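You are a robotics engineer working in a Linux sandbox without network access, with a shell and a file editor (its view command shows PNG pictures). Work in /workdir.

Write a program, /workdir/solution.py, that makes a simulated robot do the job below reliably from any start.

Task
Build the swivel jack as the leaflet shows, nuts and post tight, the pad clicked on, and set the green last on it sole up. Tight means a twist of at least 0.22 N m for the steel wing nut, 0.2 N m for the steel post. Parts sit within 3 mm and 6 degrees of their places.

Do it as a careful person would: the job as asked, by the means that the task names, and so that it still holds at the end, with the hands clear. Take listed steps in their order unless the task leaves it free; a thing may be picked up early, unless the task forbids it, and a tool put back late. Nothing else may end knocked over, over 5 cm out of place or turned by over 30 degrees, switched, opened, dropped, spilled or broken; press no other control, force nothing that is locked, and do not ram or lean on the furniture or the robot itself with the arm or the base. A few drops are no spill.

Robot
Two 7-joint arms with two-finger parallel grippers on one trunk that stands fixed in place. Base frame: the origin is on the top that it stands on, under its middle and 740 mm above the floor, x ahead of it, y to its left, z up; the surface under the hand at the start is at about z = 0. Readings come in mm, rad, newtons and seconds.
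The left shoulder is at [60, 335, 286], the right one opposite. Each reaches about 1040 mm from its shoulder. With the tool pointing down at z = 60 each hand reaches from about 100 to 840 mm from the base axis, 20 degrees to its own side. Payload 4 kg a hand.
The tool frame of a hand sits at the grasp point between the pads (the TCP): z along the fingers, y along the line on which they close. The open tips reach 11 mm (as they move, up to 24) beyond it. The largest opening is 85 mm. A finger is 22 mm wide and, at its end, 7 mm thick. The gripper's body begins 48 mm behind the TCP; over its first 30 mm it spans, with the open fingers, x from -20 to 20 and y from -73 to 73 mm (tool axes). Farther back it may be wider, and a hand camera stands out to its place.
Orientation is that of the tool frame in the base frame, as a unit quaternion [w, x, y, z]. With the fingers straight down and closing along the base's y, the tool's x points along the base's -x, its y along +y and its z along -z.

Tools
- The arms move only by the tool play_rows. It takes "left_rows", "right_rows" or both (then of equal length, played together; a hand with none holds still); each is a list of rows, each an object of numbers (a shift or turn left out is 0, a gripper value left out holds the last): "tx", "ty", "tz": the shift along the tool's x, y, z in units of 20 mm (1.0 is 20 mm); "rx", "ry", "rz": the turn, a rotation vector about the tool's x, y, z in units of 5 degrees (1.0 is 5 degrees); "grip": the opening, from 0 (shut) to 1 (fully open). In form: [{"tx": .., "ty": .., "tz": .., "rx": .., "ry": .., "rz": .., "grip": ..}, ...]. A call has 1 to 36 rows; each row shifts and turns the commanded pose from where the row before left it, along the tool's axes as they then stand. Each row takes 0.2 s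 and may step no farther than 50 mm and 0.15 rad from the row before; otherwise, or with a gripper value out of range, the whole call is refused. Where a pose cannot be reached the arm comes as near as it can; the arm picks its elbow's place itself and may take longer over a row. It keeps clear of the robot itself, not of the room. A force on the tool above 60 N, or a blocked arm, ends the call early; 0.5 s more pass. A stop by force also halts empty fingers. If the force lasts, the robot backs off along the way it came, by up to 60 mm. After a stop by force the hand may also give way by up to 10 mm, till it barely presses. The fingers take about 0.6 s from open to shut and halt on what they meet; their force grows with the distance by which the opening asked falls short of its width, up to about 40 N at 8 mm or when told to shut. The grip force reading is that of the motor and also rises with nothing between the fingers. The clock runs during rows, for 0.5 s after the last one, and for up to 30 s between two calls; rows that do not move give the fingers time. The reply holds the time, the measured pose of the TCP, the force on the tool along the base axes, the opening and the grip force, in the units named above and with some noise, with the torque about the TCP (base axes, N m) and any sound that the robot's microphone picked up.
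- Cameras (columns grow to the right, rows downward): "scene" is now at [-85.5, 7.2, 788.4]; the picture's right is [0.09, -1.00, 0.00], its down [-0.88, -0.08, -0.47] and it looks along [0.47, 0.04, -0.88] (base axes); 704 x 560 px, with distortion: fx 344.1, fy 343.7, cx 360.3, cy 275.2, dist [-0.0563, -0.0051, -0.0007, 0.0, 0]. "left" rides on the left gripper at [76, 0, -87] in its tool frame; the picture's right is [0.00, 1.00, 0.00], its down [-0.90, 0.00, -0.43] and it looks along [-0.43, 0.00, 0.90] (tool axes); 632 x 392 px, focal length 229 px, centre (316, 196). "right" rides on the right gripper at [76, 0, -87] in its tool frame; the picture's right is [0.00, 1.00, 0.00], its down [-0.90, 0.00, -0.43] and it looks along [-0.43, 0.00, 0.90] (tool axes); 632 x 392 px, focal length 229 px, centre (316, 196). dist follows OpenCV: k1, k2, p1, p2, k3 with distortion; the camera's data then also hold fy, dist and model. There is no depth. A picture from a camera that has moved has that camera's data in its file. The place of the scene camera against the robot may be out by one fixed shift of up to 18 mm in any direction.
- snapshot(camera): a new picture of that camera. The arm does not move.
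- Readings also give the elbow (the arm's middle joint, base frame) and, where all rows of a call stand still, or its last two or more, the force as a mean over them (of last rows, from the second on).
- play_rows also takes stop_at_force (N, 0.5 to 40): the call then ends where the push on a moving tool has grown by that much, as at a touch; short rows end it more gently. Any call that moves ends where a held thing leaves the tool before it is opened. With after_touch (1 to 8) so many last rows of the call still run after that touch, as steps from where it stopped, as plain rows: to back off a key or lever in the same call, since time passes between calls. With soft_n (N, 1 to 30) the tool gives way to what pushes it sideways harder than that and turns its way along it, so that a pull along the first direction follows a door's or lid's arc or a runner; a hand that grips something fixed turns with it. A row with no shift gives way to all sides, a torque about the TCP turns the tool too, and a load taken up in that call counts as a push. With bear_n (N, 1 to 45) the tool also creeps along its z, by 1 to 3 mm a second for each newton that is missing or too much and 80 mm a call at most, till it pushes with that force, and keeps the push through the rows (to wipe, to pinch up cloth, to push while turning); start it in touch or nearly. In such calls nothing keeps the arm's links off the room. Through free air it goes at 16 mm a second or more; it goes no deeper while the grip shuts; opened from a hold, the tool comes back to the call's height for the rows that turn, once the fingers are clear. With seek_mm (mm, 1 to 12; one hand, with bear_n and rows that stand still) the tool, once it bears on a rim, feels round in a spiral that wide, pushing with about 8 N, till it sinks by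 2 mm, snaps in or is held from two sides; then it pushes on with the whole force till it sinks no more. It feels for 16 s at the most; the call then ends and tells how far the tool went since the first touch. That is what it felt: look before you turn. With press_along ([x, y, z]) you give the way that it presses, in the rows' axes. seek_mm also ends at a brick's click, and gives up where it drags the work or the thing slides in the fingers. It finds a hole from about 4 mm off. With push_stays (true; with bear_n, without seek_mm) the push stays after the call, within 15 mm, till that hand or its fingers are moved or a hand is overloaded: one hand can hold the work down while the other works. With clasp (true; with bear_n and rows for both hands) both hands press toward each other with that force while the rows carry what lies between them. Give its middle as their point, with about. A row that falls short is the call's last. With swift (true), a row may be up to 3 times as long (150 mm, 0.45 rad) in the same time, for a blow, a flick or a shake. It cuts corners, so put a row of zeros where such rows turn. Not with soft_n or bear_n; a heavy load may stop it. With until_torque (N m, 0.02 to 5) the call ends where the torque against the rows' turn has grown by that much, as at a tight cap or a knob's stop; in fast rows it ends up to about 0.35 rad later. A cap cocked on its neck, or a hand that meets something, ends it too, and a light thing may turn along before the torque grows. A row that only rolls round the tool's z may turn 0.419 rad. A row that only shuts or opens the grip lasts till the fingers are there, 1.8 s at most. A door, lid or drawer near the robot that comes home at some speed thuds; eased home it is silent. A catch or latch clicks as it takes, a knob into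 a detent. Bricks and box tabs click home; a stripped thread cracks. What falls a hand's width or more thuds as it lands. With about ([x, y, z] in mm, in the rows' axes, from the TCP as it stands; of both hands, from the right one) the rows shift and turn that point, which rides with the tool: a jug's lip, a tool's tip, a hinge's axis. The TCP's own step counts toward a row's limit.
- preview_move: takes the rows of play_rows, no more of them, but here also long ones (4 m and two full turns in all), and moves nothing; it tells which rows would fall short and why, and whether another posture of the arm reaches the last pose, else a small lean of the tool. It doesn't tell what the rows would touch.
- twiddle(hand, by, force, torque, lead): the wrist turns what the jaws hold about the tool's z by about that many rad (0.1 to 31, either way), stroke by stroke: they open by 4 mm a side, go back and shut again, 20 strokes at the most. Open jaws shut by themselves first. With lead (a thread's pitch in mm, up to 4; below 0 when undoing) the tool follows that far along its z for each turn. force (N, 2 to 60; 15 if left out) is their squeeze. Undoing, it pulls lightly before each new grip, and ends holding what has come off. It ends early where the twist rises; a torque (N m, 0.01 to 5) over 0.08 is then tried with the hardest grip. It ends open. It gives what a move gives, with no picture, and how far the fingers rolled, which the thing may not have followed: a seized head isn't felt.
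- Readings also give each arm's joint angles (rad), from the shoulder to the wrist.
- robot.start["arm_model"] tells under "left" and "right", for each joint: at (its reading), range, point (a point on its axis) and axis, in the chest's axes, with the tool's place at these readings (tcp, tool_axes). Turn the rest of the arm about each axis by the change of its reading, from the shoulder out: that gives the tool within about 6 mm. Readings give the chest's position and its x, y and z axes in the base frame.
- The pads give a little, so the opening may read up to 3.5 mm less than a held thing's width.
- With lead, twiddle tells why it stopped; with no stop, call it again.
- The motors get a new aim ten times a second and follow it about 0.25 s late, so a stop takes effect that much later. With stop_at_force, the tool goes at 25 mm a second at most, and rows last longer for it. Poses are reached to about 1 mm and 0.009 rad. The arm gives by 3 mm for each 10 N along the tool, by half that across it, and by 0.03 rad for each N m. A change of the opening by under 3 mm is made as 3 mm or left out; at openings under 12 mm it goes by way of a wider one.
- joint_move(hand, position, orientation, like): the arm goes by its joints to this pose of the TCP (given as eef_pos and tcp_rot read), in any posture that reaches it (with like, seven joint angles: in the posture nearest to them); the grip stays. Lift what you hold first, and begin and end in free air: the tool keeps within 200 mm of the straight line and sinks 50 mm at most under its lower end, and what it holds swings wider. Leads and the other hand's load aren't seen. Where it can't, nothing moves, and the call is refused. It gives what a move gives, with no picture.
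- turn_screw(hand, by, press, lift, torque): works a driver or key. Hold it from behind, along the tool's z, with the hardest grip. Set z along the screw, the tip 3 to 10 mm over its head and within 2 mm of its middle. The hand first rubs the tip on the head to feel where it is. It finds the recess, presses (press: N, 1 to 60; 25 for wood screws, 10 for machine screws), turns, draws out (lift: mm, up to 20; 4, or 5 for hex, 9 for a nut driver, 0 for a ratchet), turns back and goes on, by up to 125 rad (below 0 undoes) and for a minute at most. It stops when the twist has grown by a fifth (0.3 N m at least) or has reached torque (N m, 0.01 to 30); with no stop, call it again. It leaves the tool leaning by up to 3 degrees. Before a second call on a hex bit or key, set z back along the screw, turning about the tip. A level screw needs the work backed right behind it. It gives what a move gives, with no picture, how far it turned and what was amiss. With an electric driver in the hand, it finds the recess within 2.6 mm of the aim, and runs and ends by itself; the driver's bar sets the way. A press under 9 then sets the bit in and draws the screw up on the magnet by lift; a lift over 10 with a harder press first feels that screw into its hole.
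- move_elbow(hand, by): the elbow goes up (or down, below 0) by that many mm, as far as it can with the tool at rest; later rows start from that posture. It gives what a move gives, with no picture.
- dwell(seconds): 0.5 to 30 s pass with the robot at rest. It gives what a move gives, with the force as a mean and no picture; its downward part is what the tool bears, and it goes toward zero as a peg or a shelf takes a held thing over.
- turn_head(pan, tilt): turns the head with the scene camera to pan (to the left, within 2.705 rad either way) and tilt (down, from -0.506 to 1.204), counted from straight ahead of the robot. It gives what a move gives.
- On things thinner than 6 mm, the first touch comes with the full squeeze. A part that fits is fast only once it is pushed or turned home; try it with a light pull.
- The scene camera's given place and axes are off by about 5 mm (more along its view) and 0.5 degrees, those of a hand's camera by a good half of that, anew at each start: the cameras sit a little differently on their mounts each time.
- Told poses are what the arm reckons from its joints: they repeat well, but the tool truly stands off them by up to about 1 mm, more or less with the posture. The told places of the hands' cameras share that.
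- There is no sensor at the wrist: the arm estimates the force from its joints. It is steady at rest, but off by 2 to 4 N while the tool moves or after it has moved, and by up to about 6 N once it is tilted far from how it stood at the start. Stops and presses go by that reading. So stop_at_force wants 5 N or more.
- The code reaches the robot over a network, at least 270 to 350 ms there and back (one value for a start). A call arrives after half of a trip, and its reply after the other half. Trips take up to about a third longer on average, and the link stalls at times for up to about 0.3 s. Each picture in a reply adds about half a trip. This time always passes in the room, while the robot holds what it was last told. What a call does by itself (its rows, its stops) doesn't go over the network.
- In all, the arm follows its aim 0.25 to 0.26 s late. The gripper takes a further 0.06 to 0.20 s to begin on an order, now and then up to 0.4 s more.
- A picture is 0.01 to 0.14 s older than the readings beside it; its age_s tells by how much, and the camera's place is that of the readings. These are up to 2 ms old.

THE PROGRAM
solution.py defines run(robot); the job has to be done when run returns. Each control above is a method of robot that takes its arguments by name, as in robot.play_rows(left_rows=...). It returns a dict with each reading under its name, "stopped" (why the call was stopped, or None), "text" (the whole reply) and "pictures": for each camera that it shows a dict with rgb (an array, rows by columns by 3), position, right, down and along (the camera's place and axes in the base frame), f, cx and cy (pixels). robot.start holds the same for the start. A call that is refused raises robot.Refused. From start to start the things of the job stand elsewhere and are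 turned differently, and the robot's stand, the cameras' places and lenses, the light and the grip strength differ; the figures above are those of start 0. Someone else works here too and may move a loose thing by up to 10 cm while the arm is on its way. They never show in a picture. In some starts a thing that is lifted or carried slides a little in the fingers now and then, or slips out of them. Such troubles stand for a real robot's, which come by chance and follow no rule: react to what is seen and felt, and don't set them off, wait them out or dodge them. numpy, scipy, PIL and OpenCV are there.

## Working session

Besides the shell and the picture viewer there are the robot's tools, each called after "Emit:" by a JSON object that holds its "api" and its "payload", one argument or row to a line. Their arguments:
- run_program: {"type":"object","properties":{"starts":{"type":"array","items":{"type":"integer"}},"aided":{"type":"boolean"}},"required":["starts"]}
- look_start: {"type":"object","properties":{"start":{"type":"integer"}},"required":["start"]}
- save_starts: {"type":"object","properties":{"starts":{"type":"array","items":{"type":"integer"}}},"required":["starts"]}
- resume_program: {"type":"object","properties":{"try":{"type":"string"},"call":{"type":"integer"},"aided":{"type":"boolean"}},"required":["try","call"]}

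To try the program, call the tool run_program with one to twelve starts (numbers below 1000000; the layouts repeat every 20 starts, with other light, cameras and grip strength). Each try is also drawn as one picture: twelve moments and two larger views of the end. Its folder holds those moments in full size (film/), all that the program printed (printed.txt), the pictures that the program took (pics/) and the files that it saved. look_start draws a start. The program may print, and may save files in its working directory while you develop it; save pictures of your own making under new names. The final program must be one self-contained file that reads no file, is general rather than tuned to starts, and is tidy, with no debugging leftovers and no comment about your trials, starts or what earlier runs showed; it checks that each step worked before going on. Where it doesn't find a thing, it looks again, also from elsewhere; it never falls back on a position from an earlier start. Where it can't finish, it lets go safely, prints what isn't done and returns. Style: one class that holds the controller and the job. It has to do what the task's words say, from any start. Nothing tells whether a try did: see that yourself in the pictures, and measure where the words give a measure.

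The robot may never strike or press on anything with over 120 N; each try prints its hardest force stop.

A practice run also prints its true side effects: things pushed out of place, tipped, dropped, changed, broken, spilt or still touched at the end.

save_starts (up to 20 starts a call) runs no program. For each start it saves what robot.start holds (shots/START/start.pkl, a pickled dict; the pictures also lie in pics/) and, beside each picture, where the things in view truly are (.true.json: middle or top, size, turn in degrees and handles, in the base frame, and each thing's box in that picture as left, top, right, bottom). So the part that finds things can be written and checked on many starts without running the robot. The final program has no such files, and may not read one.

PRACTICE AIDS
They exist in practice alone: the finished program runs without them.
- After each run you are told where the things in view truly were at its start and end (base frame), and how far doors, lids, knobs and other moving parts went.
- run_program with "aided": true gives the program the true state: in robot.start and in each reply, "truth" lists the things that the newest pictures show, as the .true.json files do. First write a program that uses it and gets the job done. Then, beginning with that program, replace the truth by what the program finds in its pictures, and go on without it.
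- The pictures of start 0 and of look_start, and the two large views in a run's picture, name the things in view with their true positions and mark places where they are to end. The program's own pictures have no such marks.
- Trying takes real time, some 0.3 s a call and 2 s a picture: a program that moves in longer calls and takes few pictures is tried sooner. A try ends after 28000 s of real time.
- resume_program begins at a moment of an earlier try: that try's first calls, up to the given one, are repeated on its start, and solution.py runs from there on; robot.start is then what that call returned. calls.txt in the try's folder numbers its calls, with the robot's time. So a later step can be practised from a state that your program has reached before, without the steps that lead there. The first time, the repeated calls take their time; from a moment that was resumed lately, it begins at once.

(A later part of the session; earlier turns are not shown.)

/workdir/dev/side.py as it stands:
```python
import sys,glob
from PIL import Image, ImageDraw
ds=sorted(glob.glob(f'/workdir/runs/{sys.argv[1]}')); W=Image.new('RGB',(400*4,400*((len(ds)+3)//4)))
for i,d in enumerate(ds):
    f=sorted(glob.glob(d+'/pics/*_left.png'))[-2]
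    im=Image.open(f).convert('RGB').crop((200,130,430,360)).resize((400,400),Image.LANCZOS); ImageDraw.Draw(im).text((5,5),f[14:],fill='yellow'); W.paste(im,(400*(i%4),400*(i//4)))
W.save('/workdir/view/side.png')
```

View /workdir/view/side.png

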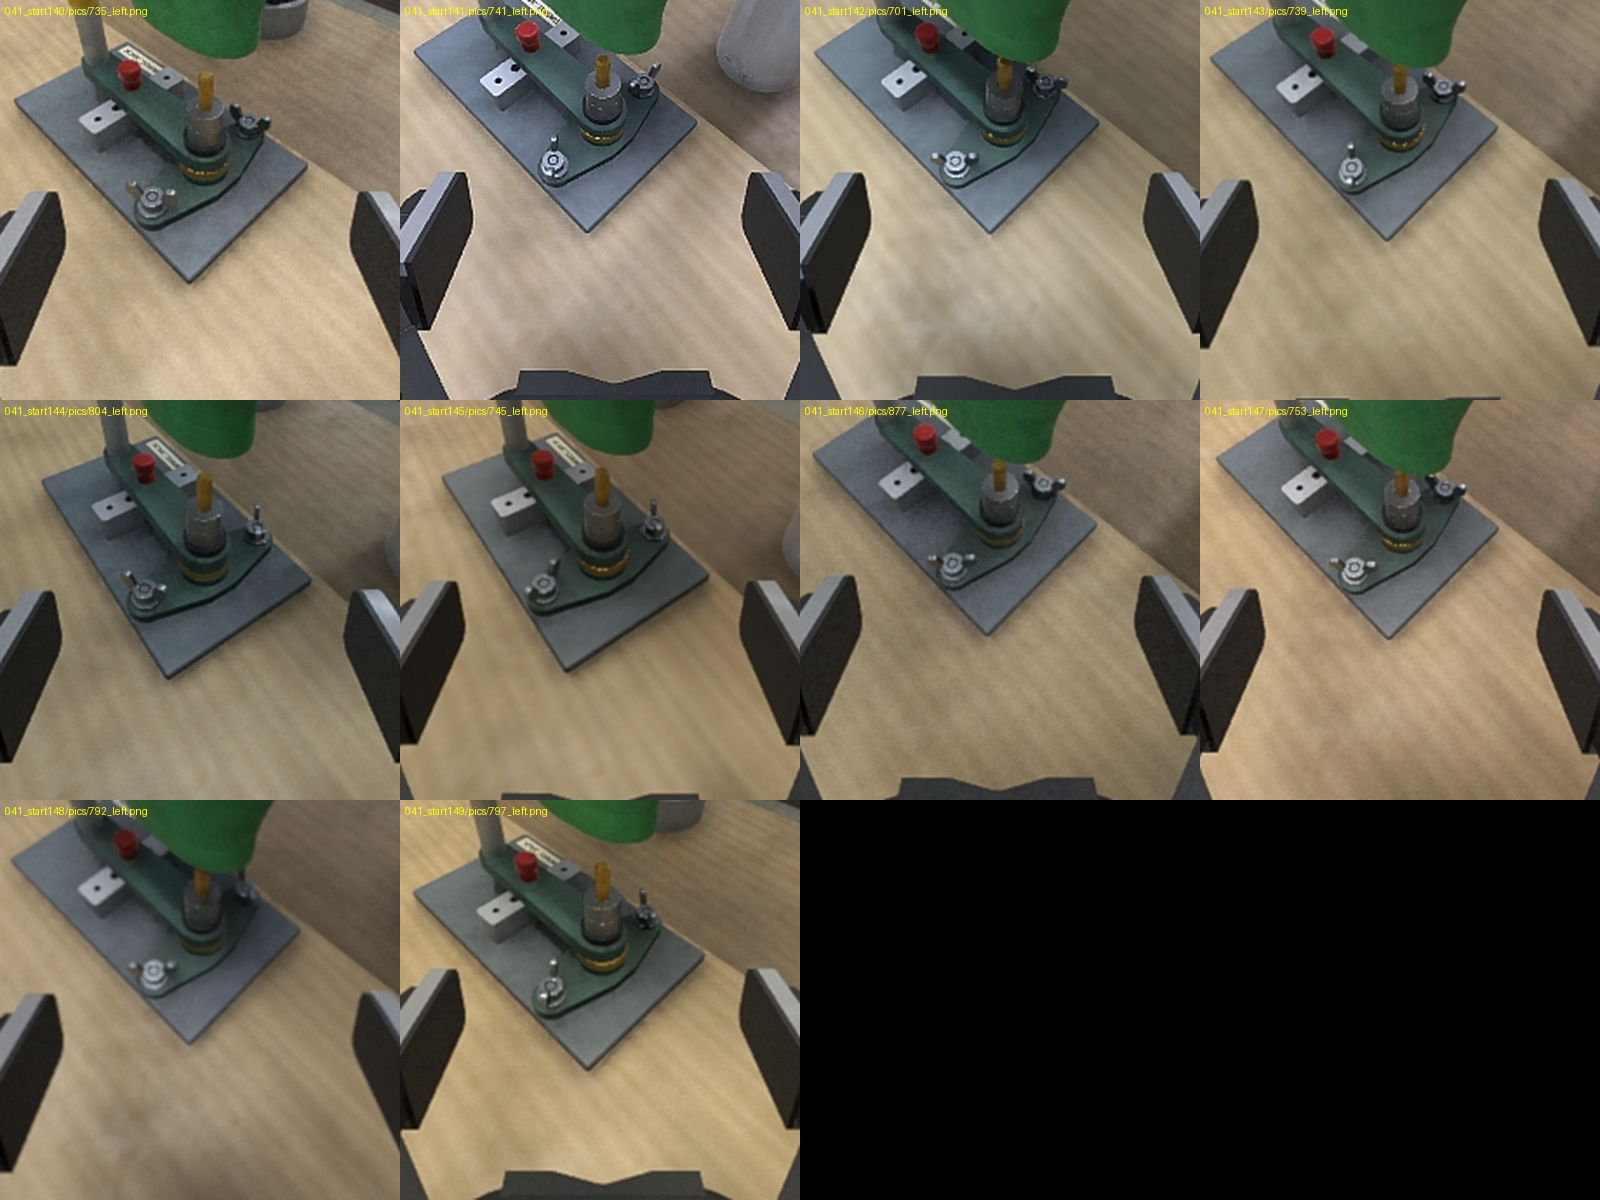

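```bash
cd /workdir; sed -i 's/\[-2\]/[-1]/; s/crop((200,130,430,360))/crop((130,20,380,270))/; s/400/300/g' dev/side.py; python3 dev/side.py '041_*'
```

```text
(no output)
```

View /workdir/view/side.png

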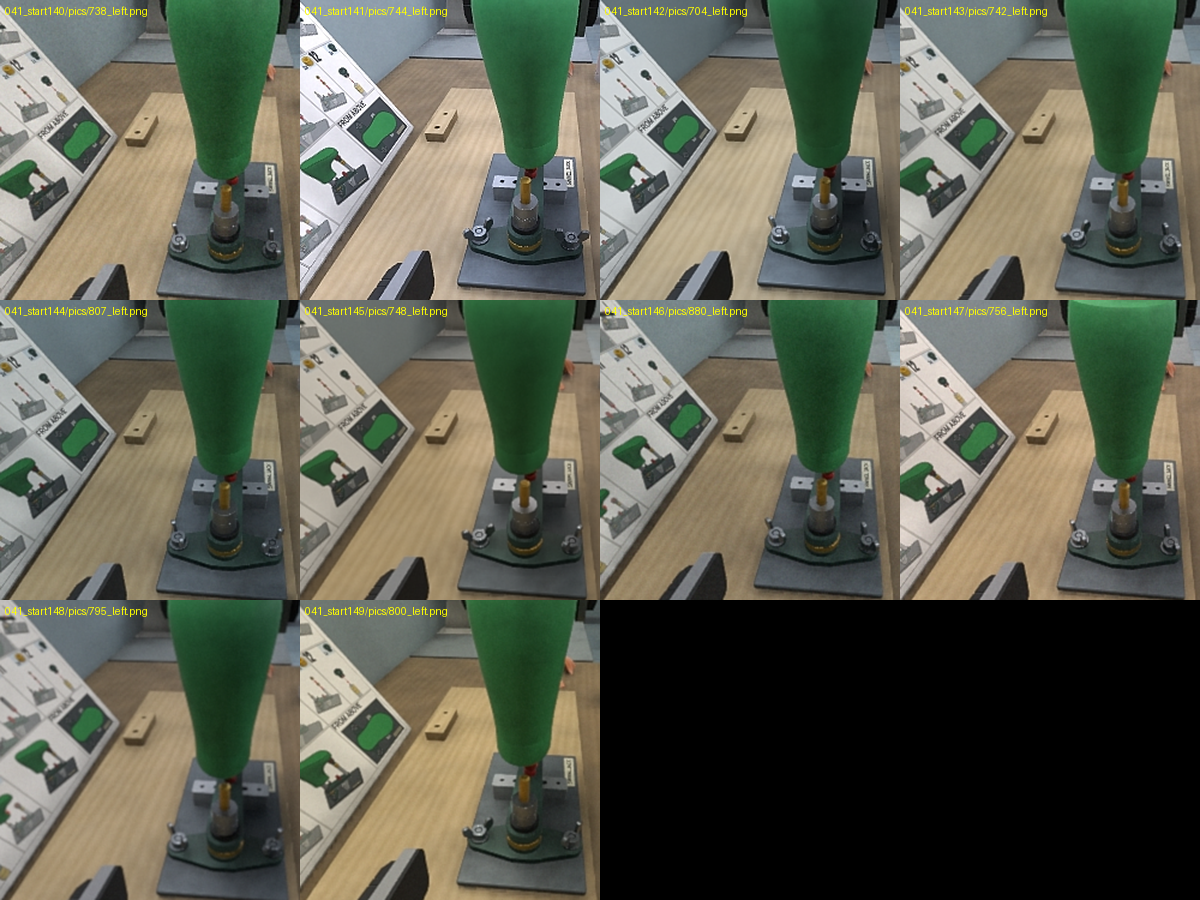

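```bash
cd /workdir; sed -i 's/\[-1\]/[-2]/; s/crop((130,20,380,270))/crop((170,50,350,230))/' dev/side.py; python3 dev/side.py '041_*'
```

```text
(no output)
```

View /workdir/view/side.png

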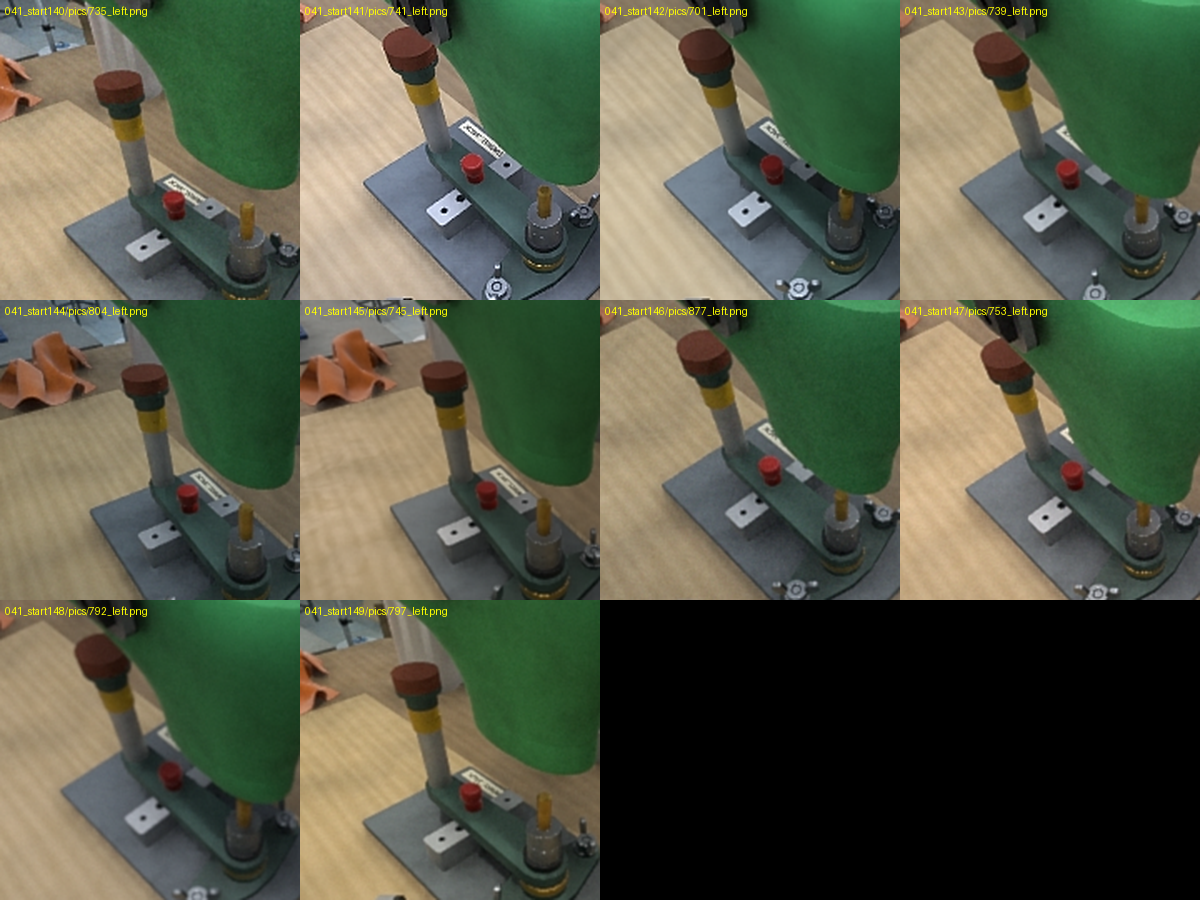

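```bash
cd /workdir; cat runs/041_*/calls.txt | cut -d' ' -f4- | sort | uniq -c | sort -rn | head; cat runs/041_start146/printed.txt; cat src/h_job.py
```

```text
   4186 play_rows
   1727 preview_move
   1251 snapshot
     88 move_elbow
     17 joint_move
The jack is built and the last sits on it.
    def survey(self):
        """Finds the bed, calibrates both hand cameras on it and notes where the parts lie."""
        T = self.find_bed(self.view_of("scene", self.robot.start["pictures"]["scene"]))
        for hand, y in product(HANDS, (100, 300, -100)):
            if T is None:
                self.make_way(hand)
                view = self.look_at(hand, (300, y, 20), distance=380)
                T = self.find_bed(view) if view else None
        if T is None:
            raise RuntimeError("the bed plate was not found")
        self.set_out(T)
        views = []
        for hand in ("right", "left"):
            seen = self.look_around(hand)
            if len(seen) < 3:
                raise RuntimeError(f"the {hand} hand does not get over the bed plate")
            starts = [T] + [place for place in map(self.find_bed, seen[-3:]) if place is not None]
            starts.append(part_way(starts[-1], starts[min(1, len(starts) - 1)], 0.5))
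            T = max((calibrate(BED, start, seen) for start in starts), key=lambda fitted: fitted.support).T
            self.mount[hand] = calibrate(BED, T, seen).mount
            if edge_support(BED, T, seen) < 0.25:
                raise RuntimeError(f"the {hand} camera does not see the bed plate clearly")
            self.set_out(T)
            views += seen
        self.take_stock(views)

    def look_around(self, hand, aside=0):
        """Views of this hand's half of the bench, the last three of them from over the bed."""
        side, nearest = (1, -130) if hand == "right" else (-1, -30)
        lookouts = [(260, 150, 0, 300), (380, 110, -70, 300), (340, nearest + 50, -55, 300), (260, nearest, 0, 300),
                    (20, 0, 85, 250), (0, 20 - 70 * side, 0, 280), (0, 0, -85, 250)]
        self.make_way(hand)
        views = [self.look_at(hand, apply(self.bed.T, (side * (x + aside), y, 0)),
                              [180 + side * yaw + turn for turn in (0, -25, 25)], distance)
                 for x, y, yaw, distance in lookouts]
        return [view for view in views if view]

    def take_stock(self, views):
        """Sorts out afresh which loose part is which, and makes sure of the tall ones that a hand could run into."""
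        self.things = self.built()
        for view in views:
            mark_plates(view, self.things)
        self.spot(self.missing(), views)
        for name in ("last", "swivel arm", "sleeve", "spindle foot"):
            if name in self.missing():
                self.search(name)

    def known(self, name):
        found = [thing for thing in self.things if thing.name == name and not thing.built]
        return max(found, key=lambda thing: thing.score, default=None)

    def search(self, name):
        """Looks for such a part where one was lost, then all over, and closely at whatever is a little like it."""
        def all_round(points):
            return list(product(points, (FROM_ABOVE, FROM_BEFORE, FROM_BEHIND)))

        views, hints, jack = [], self.lost[name][:2], apply(self.bed.T, (30, 0, 10))
        grid = [apply(self.bed.T, (x, y, 0)) for x in (300, 100, -120, -330, 480, -500) for y in (170, 20, -140)]
        if hints:
            grid.sort(key=lambda spot: np.linalg.norm(spot - hints[0]))
        spots = all_round([*hints, jack, jack]) + [(spot, FROM_ABOVE) for spot in grid]
        while spots and not self.known(name):
            spot, leans = spots.pop(0)
            hand, yaws = "left" if spot[1] > 150 else "right", np.roll([225, 135, 180], -len(views) - len(views) // 3)
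            self.make_way(hand)
            view = self.look_at(hand, spot, [*yaws, 265, 95], 230 + KINDS[name].radius, leans)
            if view:
                mark_plates(view, self.built())
                views.append(view)
                self.spot(self.missing(), views[-3:])
                for score, _, T in self.candidates([name], [view], self.obstacles())[:1]:
                    at = apply(T, KINDS[name].middle)
                    if score > KINDS[name].least / 2 and all(np.linalg.norm(at - hint) > 70 for hint in hints):
                        hints.append(at)
                        spots = all_round([at]) + spots
        return views

    def loose(self, name):
        """A loose part of that name. If none is seen clearly, whatever is most like it is laid on the open board."""
        for _ in range(4):
            views = self.search(name)
            if self.known(name):
                return self.known(name)
            self.spot([name] * bool(self.lost[name]), views[:9], 0.3)
            doubtful = self.known(name)
            if doubtful is None:
                break
            self.shift(doubtful)
            self.forget(doubtful)
        raise RuntimeError(f"the {name} was not found")

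    def knows(self, thing):
        return any(thing is other for other in self.things)

    def forget(self, thing):
        """Strikes the thing off the known ones, and notes where to begin the search for it."""
        self.things = [other for other in self.things if other is not thing]
        at = np.r_[apply(thing.T, thing.shape.middle)[:2], 15]
        self.lost[thing.name] = [at, *(spot for spot in self.lost[thing.name] if np.linalg.norm(spot - at) > 70)]

    def confirm(self, thing, view):
        """Measures a loose thing again with a new view. False if it is no longer there."""
        shape, others, views = thing.shape, self.obstacles(thing), [view, *thing.views[:2]]
        T = fit(shape, thing.T, [view], (3, 3, 0.5, 1, 1, 5), (6, 4, 3, 2), others)
        score, T = self.measure(shape, T, views, others)
        if score < 0.3:
            score, T = self.measure(shape, T, views, others, True)
        fresh = self.likeness(shape, T, [view], others)
        if fresh < 0.35 and shape.radius < 40:  # it may have rolled since the earlier views
            pixel = project(view, apply(T, shape.body))[0]
            for start in self.guesses(shape, view, evidence_of(view, shape.colour, others), pixel):
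                rival, place = self.measure(shape, start, [view], others)
                if rival > max(1.35 * fresh, shape.least):
                    score, fresh, T, views = rival, rival / 1.35, place, [view]
        outlined = edge_support(shape, T, [view], others) > 0.27 and shows_colour(shape, T, view)
        if fresh < 0.7 * shape.least and not outlined:
            return False
        thing.T, thing.score, thing.views = T, max(score, 0.01), views
        return True

    def review(self, view, target):
        """Checks the target and the loose things around it in a new view, and finds again those that have moved.

        A bystander that is neither confirmed nor found elsewhere stays an obstacle, with a score of 0.
        """
        mark_plates(view, self.built())
        around = [thing for thing in self.things if not thing.built and thing.hand is None and thing is not target
                  and gap(thing.T, target.T)[0] < 110 + thing.shape.radius
                  and unhidden(view, apply(thing.T, thing.shape.skin[::7]), self.obstacles(thing)).mean() > 0.8]
        for thing in around:
            if not self.confirm(thing, view):
                thing.score = 0.0
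        if not self.confirm(target, view):
            self.forget(target)
        self.spot(self.missing(), [view])

    def tell_sides(self, hand, thing, view):
        """Turns the thing's pose round if its holes show that it lies the other way."""
        shape, T = thing.shape, thing.T
        middle, yaw = apply(T, shape.middle), heading(T[:3, 2])
        if not shape.period and abs(T[2, 2]) < 0.5:
            start = self.aimed[hand]
            view = self.look_at(hand, middle, [yaw + turn for turn in (0, 180, 30, -30, 150, 210)], 170, (25, -55))
            self.travel(hand, start)
        if view:
            twin = self.settled(shape, twisted(T, 0, T[:3, :3] @ shape.twin, middle))
            fits = [[fit(shape, S @ pose((0, y, 0)), [view], (2, 2, 0.5, 1, 1, 3), (4, 3, 2)) for y in (0, -4, 4)]
                    for S in (T, twin)]
            own, other = (max(edge_support(shape, S, [view], (), True) for S in poses) for poses in fits)
            thing.T = twin if other > 1.2 * own else T

    # ------------------------------------------------------------ choosing a grip

    def aliases(self, thing):
        """The poses that describe the thing for a grip: a round one with its x downhill, a lying nut on both wings."""
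        shape, poses = thing.shape, [thing.T]
        if shape.reversible:
            poses.append(thing.T @ pose(2 * shape.middle * UP, UPSIDE_DOWN))
            poses = [T for T in poses if T[2, 2] > -0.3]
        if not shape.period and tilt_of(poses[0]) > 175:
            return [poses[0] @ spin(yaw) for yaw in range(0, 360, 30)]
        if not shape.period:
            return [T @ spin(heading(-T[2, :3]) if tilt_of(T) > 1 else -heading(T[:3, 0])) for T in poses]
        if thing.name == "wing nut" and tilt_of(thing.T) > 60:
            T, rim = thing.T, pose((0, -8.2, 9.8))
            T = shifted(T, 8 * T[2, 0] * T[:3, 0] * (1, 1, 0)) @ spin(heading(T[2, :3]) - 90)
            return [T @ rim @ pose(turn=(max(0, 119 - tilt_of(T)), 0, 0)) @ inverse(rim)]
        return poses

    def grips(self, thing, place):
        """Ways to hold the thing clear of its floor and its seat, as (cost, its pose, the tool in its frame, width)."""
        shape, seat = thing.shape, place.seats()[0]
        bottom = apply(seat, shape.corners)[:, 2].min() - place.drop
        holds = [(hold, bottom + 2) for hold in shape.holds]
        holds += [(hold, bottom - 4) for hold in shape.edge_holds if place.fix == self.set_down]
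        for T, (hold, under) in product(self.aliases(thing), holds):
            line, later, tip = T @ hold.frame, seat @ hold.frame, finger_tip(hold.width)
            lying, thin = 60 < tilt_of(line) < 150, hold.length < 5
            tips = box((-11, 11), np.outer((-1, 1), (hold.width / 2, hold.width / 2 + 15)).ravel(), (tip,))
            for yaw, lean, offset in product(range(0, 360, hold.step), LEANS, (0, 6, -6) if thin else (0, 5, -5)):
                grip = pointing_down(yaw, lean) @ pose((offset, 0, (15 if lying else hold.depth) - tip))
                slant, seat_slant = slant_of(line @ grip), slant_of(later @ grip)
                if slant > (hold.slant if lying else 57) or seat_slant > place.slant or offset and (lying or not lean):
                    continue
                if lying:  # the fingers' lowest corner goes under the middle of the line
                    corner = apply(grip, tips[apply(line @ grip, tips)[:, 2].argmin()])
                    grip = shifted(grip, -corner[2] * min(1, slant / 30) * UP)
                for where, floor in ((later, under), (line, None)):
                    points = apply(where @ grip, tips)
                    floor = self.floor_under(points, 1) + 1 - 0.7 * thin if floor is None else floor
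                    way = unit(where[2, :3] - where[2, :3] @ grip[:3, 1] * grip[:3, 1])
                    grip = shifted(grip, way * max(0, *floor - points[:, 2]) / max(0.3, where[2, :3] @ way))
                along = apply(inverse(grip), np.outer(np.linspace(-0.5, 0.5, 21), hold.length * UP))
                held = ((np.abs(along[:, 0]) < 10) & (along[:, 2] < tip)).mean() * hold.length
                if held > 2.2:
                    cost = (seat_slant / 30) ** 2 + (slant / 40) ** 2 + 5 / held + abs(offset) / 25
                    cost += 3 * thin / max(0.5, tip - along[10, 2])
                    cost += 6 * abs((line @ grip)[2, 1]) * lying + 2 * (hold is not shape.holds[0])
                    yield cost, T, hold.frame @ grip, hold.width

    def shun(self, hand, T):
        self.shunned.append((hand, T))

    def wariness(self, hand, T):
        """A cost for poses like those at which this hand has failed before, or with the wrist where it was then."""
        return sum(1.2 * (np.array(gap(T, failed)) < (25, 20)).all()
                   + 0.7 * (np.linalg.norm(wrist_of(T) - wrist_of(failed)) < 40)
                   for other, failed in self.shunned if other == hand)

    def fits_at(self, hand, T, opening, others, rises=(0, 12, 30, 55)):
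        """Whether the open hand comes down to T without touching anything."""
        return all(clearance(hand_shape(opening), drawn_up(T, rise), others, 3) > 0.6 for rise in rises)

    def landing(self, hand, thing, place, grip, width, start):
        """The best of the place's seats for this grip, as (cost, the thing's pose there), or None."""
        options, others = [], self.obstacles(thing)
        for seat, yaw in product(place.seats(), range(0, 360, place.keyed or 15)):
            seat = pose(seat[:3, 3], (spin(yaw) @ seat)[:3, :3])
            T = shifted(seat @ grip, place.drop * UP)
            cost = strain_at(hand, T, shifted(T, (place.entry + 40) * UP), *rolled(T, place.sweep, 120))
            cost += abs(winding(hand, T) - place.sweep / 2) / 30 if place.sweep else overwound(hand, T)
            cost += abs(unwound(hand, start, T)) / 200
            options += [(cost + self.wariness(hand, T), seat, T)] * int(cost < 5)
        for cost, seat, T in sorted(options, key=lambda option: option[0]):
            if self.fits_at(hand, T, width + 7, others) and clearance(
                    thing.shape, shifted(seat, (place.entry + 2) * UP), others, 3) > -1 and all(
                    clearance(hand_shape(width), shifted(S, 30 * UP), self.fixtures[:1], 30) > 18
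                    for S in (T, *rolled(T, place.sweep, 45))):
                return cost, seat
        return None

    def plans(self, thing, place):
        """Grips with which one hand can both take the thing and put it in its place, the best first."""
        options, others, landings, ready = [], self.obstacles(thing), {}, []
        for (cost, T, grip, width), hand in product(self.grips(thing, place), HANDS):
            at = T @ grip
            cost += abs(unwound(hand, self.tool(hand), at)) / 200 + gap(self.tool(hand), at)[0] / 500
            options.append((cost + overwound(hand, at), hand, T, grip, width))
        for cost, hand, T, grip, width in sorted(options, key=lambda option: option[0]):
            while ready and ready[0].cost < cost + 0.3:
                yield ready.pop(0)
            at = T @ grip
            cost += strain_at(hand, at, shifted(at, 60 * UP)) + self.wariness(hand, at)
            key = hand, *(grip if place.keyed else grip[2]).round(2).ravel()
            if cost == np.inf or landings.get(key, True) is None:
                continue
            spare = next((spare for spare in (18, 11, 6) if self.fits_at(
                hand, at, min(width + spare, FULLY_OPEN), [*others, (thing.shape, T)])), None)
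            if spare is not None and self.fits_at(hand, at, width + 2, others, (0.8,)):
                landings[key] = self.landing(hand, thing, place, grip, width, at)
                if landings[key] is not None:
                    ready.append(Record(cost=cost + landings[key][0] + (18 - spare) / 10, hand=hand, at=at, grip=grip,
                                        width=width, opening=width + spare, seat=landings[key][1]))
                    ready.sort(key=lambda plan: plan.cost)
        yield from ready

    # ------------------------------------------------------------ picking up and putting in

    def hover(self, hand, T, least):
        """T raised by at least that much, and until the hand is well clear of everything."""
        poses = [shifted(T, rise * UP) for rise in least + np.arange(0, 121, 10)]
        return max(poses, key=lambda T: min(12, round(self.room(hand, T, 13) / 2) * 2))

    def rehearsed(self, plan, place):
        """Whether the arm, as it now stands, can go on to the grip and from there to the seat."""
        goal = plan.seat @ plan.grip
        over = shifted(goal, (place.entry + 40) * UP)
        return self.in_reach(plan.hand, [self.aimed[plan.hand], plan.at, *course(
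            plan.hand, self.aimed[plan.hand], over, over[2, 3], pace=(90, 30)), goal, *rolled(goal, place.sweep, 60)])

    def approach(self, thing, place):
        """Brings a hand over the thing and measures it from there. Returns the plan, or None if there is none."""
        from_above = False
        for _ in range(8):
            plan = next(self.plans(thing, place), None)
            if plan is None:
                return None
            hand, view = plan.hand, None
            self.make_way(hand)
            if slant_of(plan.at) > 25 and not from_above:
                yaw = yaw_between(pointing_down(0), upright(plan.at))
                view = self.look_at(hand, apply(thing.T, thing.shape.middle), [yaw, yaw + 40, yaw - 40], 190, (0, -15))
            elif self.travel(hand, self.hover(hand, plan.at, 65), [plan.at], FULLY_OPEN):
                view = self.look(hand)
            else:
                self.shun(hand, plan.at)
            from_above = True
            if view is not None:
                self.review(view, thing)
                if not self.knows(thing):
                    return None
                if thing.shape.twin:
                    self.tell_sides(hand, thing, view)
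                if thing.name == "wing nut" and 60 < tilt_of(thing.T) < 110:
                    if not self.press_wings(hand, thing):
                        return None
                    continue
                now = self.tool(hand)
                plan = next((plan for plan in islice(self.plans(thing, place), 6) if plan.hand == hand
                             and gap(plan.at, now)[1] < 13 and np.hypot(*(plan.at - now)[:2, 3]) < 15), None)
                if plan and self.rehearsed(plan, place):
                    plan.pinpointed = place.fine and slant_of(plan.at) < 15
                    if plan.pinpointed:
                        T, share = self.pinpoint(hand, thing.shape, thing.T, view, lambda: self.obstacles(thing))
                        plan.at = shifted(plan.at, (T - thing.T)[:3, 3] - share)
                    return plan
                if plan:
                    self.shun(hand, plan.seat @ plan.grip)
        return None
```

```bash
cd /workdir; sed -n 1,460p src/i_put.py
```

```text
    def descend(self, hand, goal, opening):
        """Comes straight down to the goal with the fingers at that opening, unless they meet something."""
        start = self.aimed[hand]
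        above, near = drawn_up(goal, start[2, 3] - goal[2, 3] - 5), drawn_up(goal, 40)
        way = between(start, above, 5, 4) + between(above, near, 5) + between(near, goal, 5)
        self.follow(hand, way, opening, stop_at_force=9)

    def press_wings(self, hand, nut):
        """Tips a wing nut from its hub, on which it would roll over in the grip, onto both of its wings."""
        T = self.aliases(nut)[0]
        outward = unit(T[:3, 2] * (1, 1, 0))
        spot = apply(T, (0, 1.8, 17)) + 11 * outward + finger_tip(22) * UP
        ends = [shifted(pointing_down(heading(outward) + turn), spot) for turn in (0, 180)]
        for end in sorted(ends, key=lambda end: abs(winding(hand, end))):
            over, near, touch = (shifted(end, z * UP - 4 * outward) for z in (45, 14, 5))
            if self.fits_at(hand, end, 22, self.obstacles(nut)) and self.travel(hand, over, [end], 22):
                self.follow(hand, between(self.aimed[hand], near, 5) + between(near, touch, 2) + between(touch, end, 2),
                            stop_at_force=9)
                self.rise(hand, 40, 10)
                nut.T, nut.views = T, []
                return True
        return False

    def take(self, thing, plan):
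        """Grips the thing as planned, looks how it sits in the fingers and lifts it. False if they do not find it."""
        hand = plan.hand
        self.descend(hand, plan.at, plan.opening)
        if self.height_over(hand, plan.at) < 3:
            slip = apply(inverse(self.tool(hand)), plan.at[:3, 3]) * (1, 0, 1)
            self.set_opening(hand, 0)
            if abs(self.width(hand) + 1 - plan.width) < thing.shape.creep:
                view, tool, planned = self.look(hand), self.tool(hand), shifted(inverse(plan.grip), slip)
                seen = inverse(tool) @ fit(thing.shape, tool @ planned, [view], (1.5, 1, 0.3, 0.2, 1, 0.3),
                                           (6, 4, 3, 2, 2), axes=tool[:3, :3])
                if plan.pinpointed and (np.array(gap(seen, planned)) < (2.5, 4)).all():
                    seen = shifted(planned, (0, (seen - planned)[1, 3], 0))
                thing.grip = plan.grip
                self.note_held(hand, thing, seen, view)
                self.lift(hand, 40)
                return self.holding(hand)
            self.set_opening(hand, plan.opening)
        self.shun(hand, plan.at)
        self.rise(hand, 60)
        return False

    def note_held(self, hand, thing, in_hand, view):
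        thing.hand, thing.in_hand, thing.width, self.held[hand] = hand, in_hand, self.width(hand), thing
        thing.seems = self.seeming(hand, in_hand, view, (5, 4, 3, 2, 2))[1]

    def gripping(self, hand):
        thing = self.held[hand]
        return thing is not None and abs(self.width(hand) - thing.width) < thing.shape.creep

    def holding(self, hand):
        """Whether the hand still holds its thing as it took it. One that has fallen is forgotten, to be found anew."""
        thing = self.held[hand]
        if thing and not self.gripping(hand):
            self.set_opening(hand, 0)
            if self.width(hand) < 2:
                thing.T, thing.hand, self.held[hand] = self.tool(hand) @ thing.in_hand, None, None
                self.forget(thing)
        return self.gripping(hand)

    def carried(self):
        return [(thing.shape, self.tool(hand) @ thing.in_hand) for hand, thing in self.held.items() if thing]

    def seeming(self, hand, start, view, reaches):
        """The edge support and the pose in the hand that best fits the view, if the thing is free to slide."""
        shape, tool = self.held[hand].shape, self.tool(hand)
        T = fit(shape, tool @ start, [view], (5, 1, 5, 0.2, 8, 0.3), reaches, axes=tool[:3, :3])
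        return edge_support(shape, T, [view]), inverse(tool) @ T

    def regard(self, hand, view):
        """Follows the held thing if the view shows that it has slid in the fingers since it was last seen."""
        thing = self.held[hand]
        support, seems = self.seeming(hand, thing.seems, view, (3, 2, 2))
        rival, elsewhere = self.seeming(hand, thing.seems, view, (14, 10, 7, 5, 4, 3, 2, 2))
        if rival > 0.05 + 1.2 * support:
            seems = elsewhere
        before, after = (apply(T, thing.shape.corners) for T in (thing.seems, seems))
        if np.linalg.norm(np.cross(unit(before - CAMERA), after - before), axis=1).mean() > 0.9:
            thing.in_hand, thing.seems = seems @ inverse(thing.seems) @ thing.in_hand, seems

    def move_bed(self, T):
        self.bed.T = T
        for thing in self.things:
            if thing.built and thing is not self.bed:
                thing.T = T @ thing.on_bed

    def refit_bed(self, view):
        """Measures the bed again in a new view. False if it is not there."""
        others = self.obstacles(self.bed) + self.carried()
        level = pose((*self.bed.T[:2, 3], BED_LEVEL), (0, 0, heading(self.bed.T[:3, 0])))
        T = fit(BED, level, [view], (1.5, 1.5, 0.3, 0.01, 0.01, 0.3), (5, 3, 2, 2), others)
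        if edge_support(BED, T, [view], others) < 0.3:
            far = fit(BED, level, [view], (15, 15, 0.3, 0.01, 0.01, 10), (24, 18, 12, 8, 5, 3, 2, 2), others)
            T = max((T, far), key=lambda T: edge_support(BED, T, [view], others) - 0.06 * (T is far))
        self.move_bed(T)
        return edge_support(BED, T, [view], others) > 0.2

    def refit(self, view, thing):
        """Measures a built part again where it sits on the bed. The swivel arm may have swung round."""
        if thing is self.bed:
            return
        shape, others, T = thing.shape, self.in_front_of(thing), self.bed.T @ thing.on_bed
        if thing.name == "swivel arm" and edge_support(shape, T, [view], others) < 0.2:
            T = T @ spin(max(range(-60, 61), key=lambda turn: edge_support(shape, T @ spin(turn), [view], others)
                             - 0.08 * bool(turn)))
        thing.T = fit(shape, T, [view], (0.4, 0.4, 0.02, 0.01, 0.01, 0.5), (3, 2, 2), others)
        thing.on_bed = inverse(self.bed.T) @ thing.T

    def in_front_of(self, thing):
        return self.carried() + (self.obstacles(thing) if self.knows(thing) else [])

    def find_bed_again(self, hand):
        view = self.look_at(hand, self.bed.T[:3, 3], distance=330)
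        T = self.find_bed(view) if view and not self.refit_bed(view) else None
        if T is not None:
            self.move_bed(T @ spin(180 * (gap(T, self.bed.T)[1] > 90)))

    def sight(self, hand, place, goal):
        """Measures the held thing and what it goes onto with the hand's own camera. False if the bed has moved off."""
        view, base = self.look(hand), place.on
        self.regard(hand, view)
        if not self.refit_bed(view):
            self.find_bed_again(hand)
            return False
        self.refit(view, base)
        if place.fine and slant_of(goal) < 15:
            forward = unit(self.tool(hand)[:3, 0] * (1, 1, 0))
            T, share = self.pinpoint(hand, base.shape, base.T, view, lambda: self.in_front_of(base))
            base.T = shifted(T, -(share @ forward) * forward)
        return True

    def aim(self, hand, place, seat):
        """Looks at the held thing over its place. Returns the tool's pose that seats it, or None."""
        thing = self.held[hand]
        goal = seat @ inverse(thing.in_hand)
        over = self.hover(hand, goal, place.entry + 36)
        if not self.travel(hand, over, [goal, *rolled(goal, place.sweep, 60)]) or not self.holding(hand):
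            return None
        if not place.on:
            return goal
        if not place.sight(hand, place, goal) or not self.holding(hand):
            return None
        exact = place.seats()[0]
        turn = yaw_between(exact, self.tool(hand) @ thing.in_hand)
        if place.keyed:
            turn = place.keyed * round(turn / place.keyed)
        return pose(exact[:3, 3], (spin(turn) @ exact)[:3, :3]) @ inverse(thing.in_hand)

    def lower(self, hand, goal, entry, end, force):
        """Lowers the held thing until the tool is `end` above the goal or meets something."""
        if not self.glide(hand, shifted(goal, (entry + 3) * UP), 12):
            off = 0.5 * (goal - self.tool(hand))[:3, 3] * (1, 1, 0)
            inside, last = (shifted(goal, off + z * UP) for z in (max(entry - 4, end), end))
            self.follow(hand, between(self.aimed[hand], inside, 1.2) + between(inside, last, 5), stop_at_force=force)

    def height_over(self, hand, goal):
        return self.tool(hand)[2, 3] - goal[2, 3]

    def press(self, hand, force, aside=None, **options):
        """Pushes straight down with that force, on the spot or while moving aside."""
        start = self.aimed[hand]
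        way = [start] * 3 if aside is None else between(start, shifted(start, aside), 2.5)
        return self.follow(hand, way, bear_n=force, press_along=(-start[2, :3]).tolist(), **options)

    def slide_in(self, hand, place, goal):
        """Slides the held thing onto its shaft or into its hole, feeling for it if need be."""
        self.lower(hand, goal, place.entry, -0.7, 9)
        nearly = min(place.nearly, place.entry / 2)
        for width in (4, 6):
            if self.height_over(hand, goal) > nearly and self.holding(hand):
                self.rise(hand, 2)
                self.press(hand, 14, seek_mm=width)
        return self.height_over(hand, goal) < nearly and self.holding(hand)

    def ease_on(self, hand, place, goal):
        """Lowers a long thing onto its pin without feeling for it, since a push would swing it round in the fingers."""
        self.lower(hand, goal, place.entry, -0.7, 8)
        return self.height_over(hand, goal) < place.nearly and self.holding(hand)

    def start_in(self, hand, place, goal):
        """Starts the held thing in its hole or on its stud, from where it slides down by itself.

        Where it meets the rim it is lifted and tried a little aside, mostly along the camera's line of sight.
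        """
        axes, sunk = spin(heading(goal[:3, 1]))[:3, [1, 0]], place.entry - 5
        for aside in [(x, 0) for x in (0, 1.6, -1.6, 3.2, -3.2)] + [*product((0.8, -0.8), (1.4, -1.4)), (0, 0)]:
            spot = shifted(goal, axes @ aside)
            self.lower(hand, spot, place.entry, place.drop, 6)
            if not self.holding(hand):
                break
            if self.height_over(hand, spot) < sunk:
                return True
            sunk = max(sunk, self.height_over(hand, spot) - 2.5)
            self.rise(hand, place.entry + 6 - (self.aimed[hand] - spot)[2, 3])
        return False

    def set_down(self, hand, place, goal):
        self.lower(hand, goal, place.drop + 2, -0.7 if finger_under(goal) else max(-0.5, place.drop - 2), 12)
        return self.holding(hand)

    def holds_fast(self, hand):
        """Whether the held thing withstands a light pull."""
        start = self.tool(hand)
        for _ in range(5):
            if self.force(hand)[2] > -7 and self.height_over(hand, start) < 3.5:
                self.rise(hand, 2)
        fast = self.force(hand)[2] <= -7 and self.holding(hand)
        self.rise(hand, GIVE * self.force(hand)[2] - self.height_over(hand, start))
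        return fast

    def twist(self, hand):
        """The torque that the fingers were holding, found by opening them."""
        before = self.reading[hand + "_moment"][2]
        self.set_opening(hand, self.held[hand].width + 8)
        return before - self.reading[hand + "_moment"][2]

    def stroke(self, hand):
        """How far the tool can roll on from here, if it is then to roll back by half a turn; 0 if not at all."""
        start = self.aimed[hand]
        return next((angle for angle in (180, 165, 195, 150, 210, 120, 90, 60) if self.in_reach(
            hand, [start, *rolled(start, angle, 45), *rolled(start @ spin(angle), -180, 45)])), 0)

    def regrip(self, hand, thread):
        """Opens, rolls back by half a turn and grips again. Returns how far the next stroke can go, if at all."""
        start = pose(thread.at, upright(self.aimed[hand])[:3, :3])
        if self.follow(hand, [self.aimed[hand], start, *rolled(start, -180)], self.held[hand].width + 8):
            return 0
        self.raise_elbow(hand, 130)
        if np.linalg.norm(self.tool(hand)[:3, 3] - thread.at) > 1.8:
            self.aimed[hand] = self.tool(hand)
            self.glide(hand, pose(thread.at, self.aimed[hand][:3, :3]))
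        self.set_opening(hand, 0)
        return self.stroke(hand)

    def wind(self, hand, thread, angle, step, **options):
        """Turns the gripped thing clockwise along its thread. Returns the part of the angle that is left."""
        first = self.tool(hand)
        self.follow(hand, rolled(self.aimed[hand], angle, step), **options)
        done = (90 - yaw_between(first, self.tool(hand))) % 360 - 90
        thread.depth -= LEAD * done / 360
        if done > 140:
            thread.at[:2] += 0.4 * ((first + self.tool(hand))[:2, 3] / 2 - thread.at[:2])
        return angle - done

    def screw_on(self, hand, place, goal):
        """Starts the held thing on its thread, unless it is on it already, and tightens it."""
        thing, angle = self.held[hand], place.sweep
        hold = thing.shape.holds[0]
        thing.grip = pose((hold.frame[2, 3] - hold.depth + finger_tip(hold.width)) * UP, thing.grip[:3, :3])
        thread = Record(at=(goal @ thing.in_hand)[:3, 3] + (thing.grip[2, 3] + place.drop) * UP, depth=0)
        if self.height_over(hand, goal) > place.entry + 10:
            self.lower(hand, goal, place.entry, 0, 7)
        else:
            angle = self.stroke(hand)
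            if self.holds_fast(hand):
                return self.tighten(hand, thread, angle)
        for _ in range(3):
            if not (angle and self.holding(hand) and self.height_over(hand, goal) < place.entry + 4):
                break
            turning = rolled(self.aimed[hand] @ thing.in_hand, -angle, 10)
            self.follow(hand, [T @ inverse(thing.in_hand) for T in turning], bear_n=5)
            thread.depth = self.height_over(hand, goal)
            if self.gripping(hand) and self.holds_fast(hand):
                return self.tighten(hand, thread, 0)
            angle = self.gripping(hand) and self.regrip(hand, thread)
        if self.held[hand] and not self.gripping(hand):
            self.let_go(hand, 50)
        return False

    def tighten(self, hand, thread, left):
        """Runs the thing down its thread in half turns, slowly at the end, until it withstands the twist."""
        for _ in range(24):
            left = left if left > 10 else self.regrip(hand, thread)
            if not left or not self.gripping(hand):
                break
            close = thread.depth < 3
            left = self.wind(hand, thread, left, 5 if close else 23, until_torque=0.4 if close else 0.7)
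            if self.gripping(hand) and (left > 10 or self.reading["stopped"]):
                left, thread.depth = left - 4 + self.wind(hand, thread, 4, 2), 0
                if self.twist(hand) > TIGHT:
                    return True
                self.set_opening(hand, 0)
            if not self.gripping(hand):
                break
        self.let_go(hand, 50)
        return False

    def press_hub(self, arm, hand, T):
        """Pushes the swivel arm's hub down the spindle, on which it tends to cock, with a fingertip on each side."""
        top = pose(apply(T, (-4, 0, 14 + finger_tip(21))), upright(self.aimed[hand])[:3, :3])
        self.set_opening(hand, 21)
        self.lower(hand, top, 28, -3, 12)
        for options in ({}, dict(seek_mm=3), dict(seek_mm=5)):
            if self.height_over(hand, top) > 1.5:
                self.press(hand, 25, **options)
        down = self.height_over(hand, top) < 1.5
        self.glide(hand, shifted(top, 60 * UP), 15)
        self.set_opening(hand, FULLY_OPEN)
        return down and self.seated(arm, hand, T)

    def line_up(self, hand, T):
        """Squeezes the pad together with the equally wide saddle under it from two sides, which centres it."""
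        at = pose(apply(T, (0, 0, finger_tip(36) - 3)), upright(self.aimed[hand])[:3, :3])
        self.set_opening(hand, 62)
        if not self.glide(hand, at, 5, stop_at_force=9):
            for turn in (0, np.copysign(90, winding(hand, at))):
                self.follow(hand, rolled(at, turn))
                self.set_opening(hand, 0)
                self.set_opening(hand, 62)
        self.rise(hand, 45)

    def click_on(self, pad, hand, T):
        """Presses the pad onto its peg with the shut fingertips, harder and harder until it is heard to snap."""
        height = 0
        for again in (False, True, True):
            if self.snapped:
                break
            if again:
                self.line_up(hand, T)
            top = pose(apply(T, (0, 0, 12 + finger_tip(0))), upright(self.aimed[hand])[:3, :3])
            self.set_opening(hand, 0)
            self.lower(hand, top, 9, -4, 7)
            height = self.height_over(hand, top)
            for force in (15, 28, 45) if abs(height) < 2.5 else ():
                if not self.snapped:
                    self.press(hand, force)
                if not self.snapped and force == 45:
                    self.rise(hand, -2.5, 1)
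            self.glide(hand, shifted(top, 50 * UP), 15)
            self.set_opening(hand, 50)
        return abs(height) < 2.5 and self.seated(pad, hand, T)

    def lock_arm(self, pin, hand, T):
        """Takes the index pin from above and swings the arm with it, until it sinks into the block's middle hole."""
        arm = next(thing for thing in self.things if thing.name == "swivel arm")
        home, knob = pose((SPINDLE, 0, 36)), pose((INDEX - SPINDLE, 0, 42 + finger_tip(18)))
        grips = [(either, knob @ pointing_down(yaw)) for either in HANDS for yaw in (0, 180)]
        grips.sort(key=lambda pair: strain_at(pair[0], arm.T @ pair[1]) + overwound(pair[0], arm.T @ pair[1])
                   + 0.5 * (pair[0] != hand))
        pin.T = T
        for hand, grip in grips:
            self.make_way(hand)
            if not self.travel(hand, shifted(arm.T @ grip, 55 * UP), [shifted(arm.T @ grip, -16 * UP)], FULLY_OPEN):
                continue
            view = self.look(hand)
            self.refit_bed(view)
            self.refit(view, arm)
            swivel = yaw_between(self.bed.T, arm.T)
            arc = [self.bed.T @ home @ spin(turn) @ grip for turn in np.linspace(swivel, 0, 2 + int(abs(swivel) / 3))]
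            goal = shifted(arc[-1], -16 * UP)
            self.follow(hand, between(self.aimed[hand], arc[0], 5), 45, stop_at_force=9)
            self.set_opening(hand, 0)
            found = self.width(hand) > 10
            if found:
                self.follow(hand, arc[1:] + between(arc[-1], goal, 2), stop_at_force=9)
                if self.height_over(hand, goal) > 8:
                    self.press(hand, 10, seek_mm=3)
                self.set_opening(hand, 30)
            self.rise(hand, 60)
            if self.seated(pin, hand, self.bed.T @ pose((INDEX, 0, 20))):
                arm.on_bed = home
                self.move_bed(self.bed.T)
                return True
            if not found:
                break
        return False

    def let_go(self, hand, rise):
        thing = self.held[hand]
        thing.T = self.settled(thing.shape, self.levelled(thing.shape, self.tool(hand) @ thing.in_hand))
        thing.hand, thing.views, self.held[hand] = None, [], None
        self.set_opening(hand, thing.width + (5 if finger_under(self.aimed[hand]) else 9))
        if finger_under(self.aimed[hand]):
            self.glide(hand, drawn_up(self.aimed[hand], 45), 4)
        self.rise(hand, rise)

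    def lift(self, hand, by):
        """Lifts what the hand holds, or lets go of it if it turns out to be stuck fast."""
        start = self.aimed[hand]
        if self.glide(hand, shifted(start, by * UP), 5, stop_at_force=14):
            if self.holding(hand) and self.height_over(hand, start) < 10:
                self.glide(hand, start, 5)
                self.let_go(hand, 30)
            self.rise(hand, by, 5)

    def seated(self, thing, hand, T):
        """Looks, if need be from another side, whether the thing sits at T, and if so counts it as built."""
        shape, thing.on_bed, least = thing.shape, inverse(self.bed.T) @ T, 0.24 if thing.name == "washer" else 0.17
        for again in (False, True):
            view = self.look_at(hand, T[:3, 3], distance=200 + shape.radius) if again else self.look(hand)
            if view is not None:
                thing.built = True
                self.refit_bed(view)
                self.refit(view, thing)
                support = edge_support(shape, thing.T, [view], self.obstacles(thing))
                thing.built = support > least and shows_colour(shape, thing.T, view)
                if thing.built:
                    return True
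        return False

    def complete(self, hand, place, goal):
        """Fixes the held thing in its place, lets go and checks it. If that fails, the hand may still hold it."""
        thing = self.held[hand]
        seat = goal @ thing.in_hand
        if not place.fix(hand, place, goal):
            self.lift(hand, place.entry + 15)
            return False
        turn = spin(yaw_between(goal, self.tool(hand)))
        self.let_go(hand, place.entry - place.drop + 45)
        return not place.on or place.finish(thing, hand, pose(seat[:3, 3], (turn @ seat)[:3, :3]))

    def deliver(self, hand, seat, place):
        """Takes the held thing to the place and puts it there, from another side if the first does not serve."""
        thing = self.held[hand]
        for _ in range(place.tries):
            goal = self.aim(hand, place, seat)
            if goal is not None:
                seat = goal @ thing.in_hand
                if slant_of(goal) > place.slant + 5:
                    break
                if self.complete(hand, place, goal):
                    return True
                if place.fine:
                    break
            if not self.holding(hand):
                break
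            grip = inverse(thing.in_hand)
            self.shun(hand, seat @ grip)
            seat = (self.landing(hand, thing, place, grip, thing.width, self.tool(hand)) or (0, seat))[1]
        return False

    def perch(self, hand, thing, place):
        """Looks for the thing anywhere on the shaft or thread of its place. Returns its pose, or None."""
        shape, landing = thing.shape, self.landing(hand, thing, place, thing.grip, thing.width, self.tool(hand))
        if not landing or not self.travel(hand, self.hover(hand, landing[1] @ thing.grip, place.entry + 40),
                                          opening=thing.width + 18):
            return None
        view = self.look(hand)
        self.refit_bed(view)
        place.on.T = self.bed.T @ getattr(place.on, "on_bed", np.eye(4))
        others, yaws = self.obstacles(), range(0, place.keyed or shape.period or 1, 360 if place.keyed else 10)
        poses = [shifted(place.seats()[0] @ spin(yaw), z * UP) for yaw in yaws for z in range(0, place.entry + 3, 2)]
        poses = sorted(poses, key=lambda T: -edge_support(shape, T, [view], others))[:4]
        poses = [fit(shape, T, [view], (0.5, 0.5, 1.5, 3, 3, 5), (3, 2, 2), others) for T in poses]
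        T = max(poses, key=lambda T: edge_support(shape, T, [view], others))
        return T if edge_support(shape, T, [view], others) > 0.24 and shows_colour(shape, T, view) else None

    def rescue(self, hand, thing, place):
        """Goes on with a thing that has left the fingers over its place and has stayed on its shaft or thread."""
        for _ in range(3):
            if self.held[hand] or np.linalg.norm((thing.T - place.seats()[0])[:2, 3]) > 25:
                break
            self.forget(thing)
            T = self.perch(hand, thing, place)
            if T is None:
                break
            self.things.append(thing)
```

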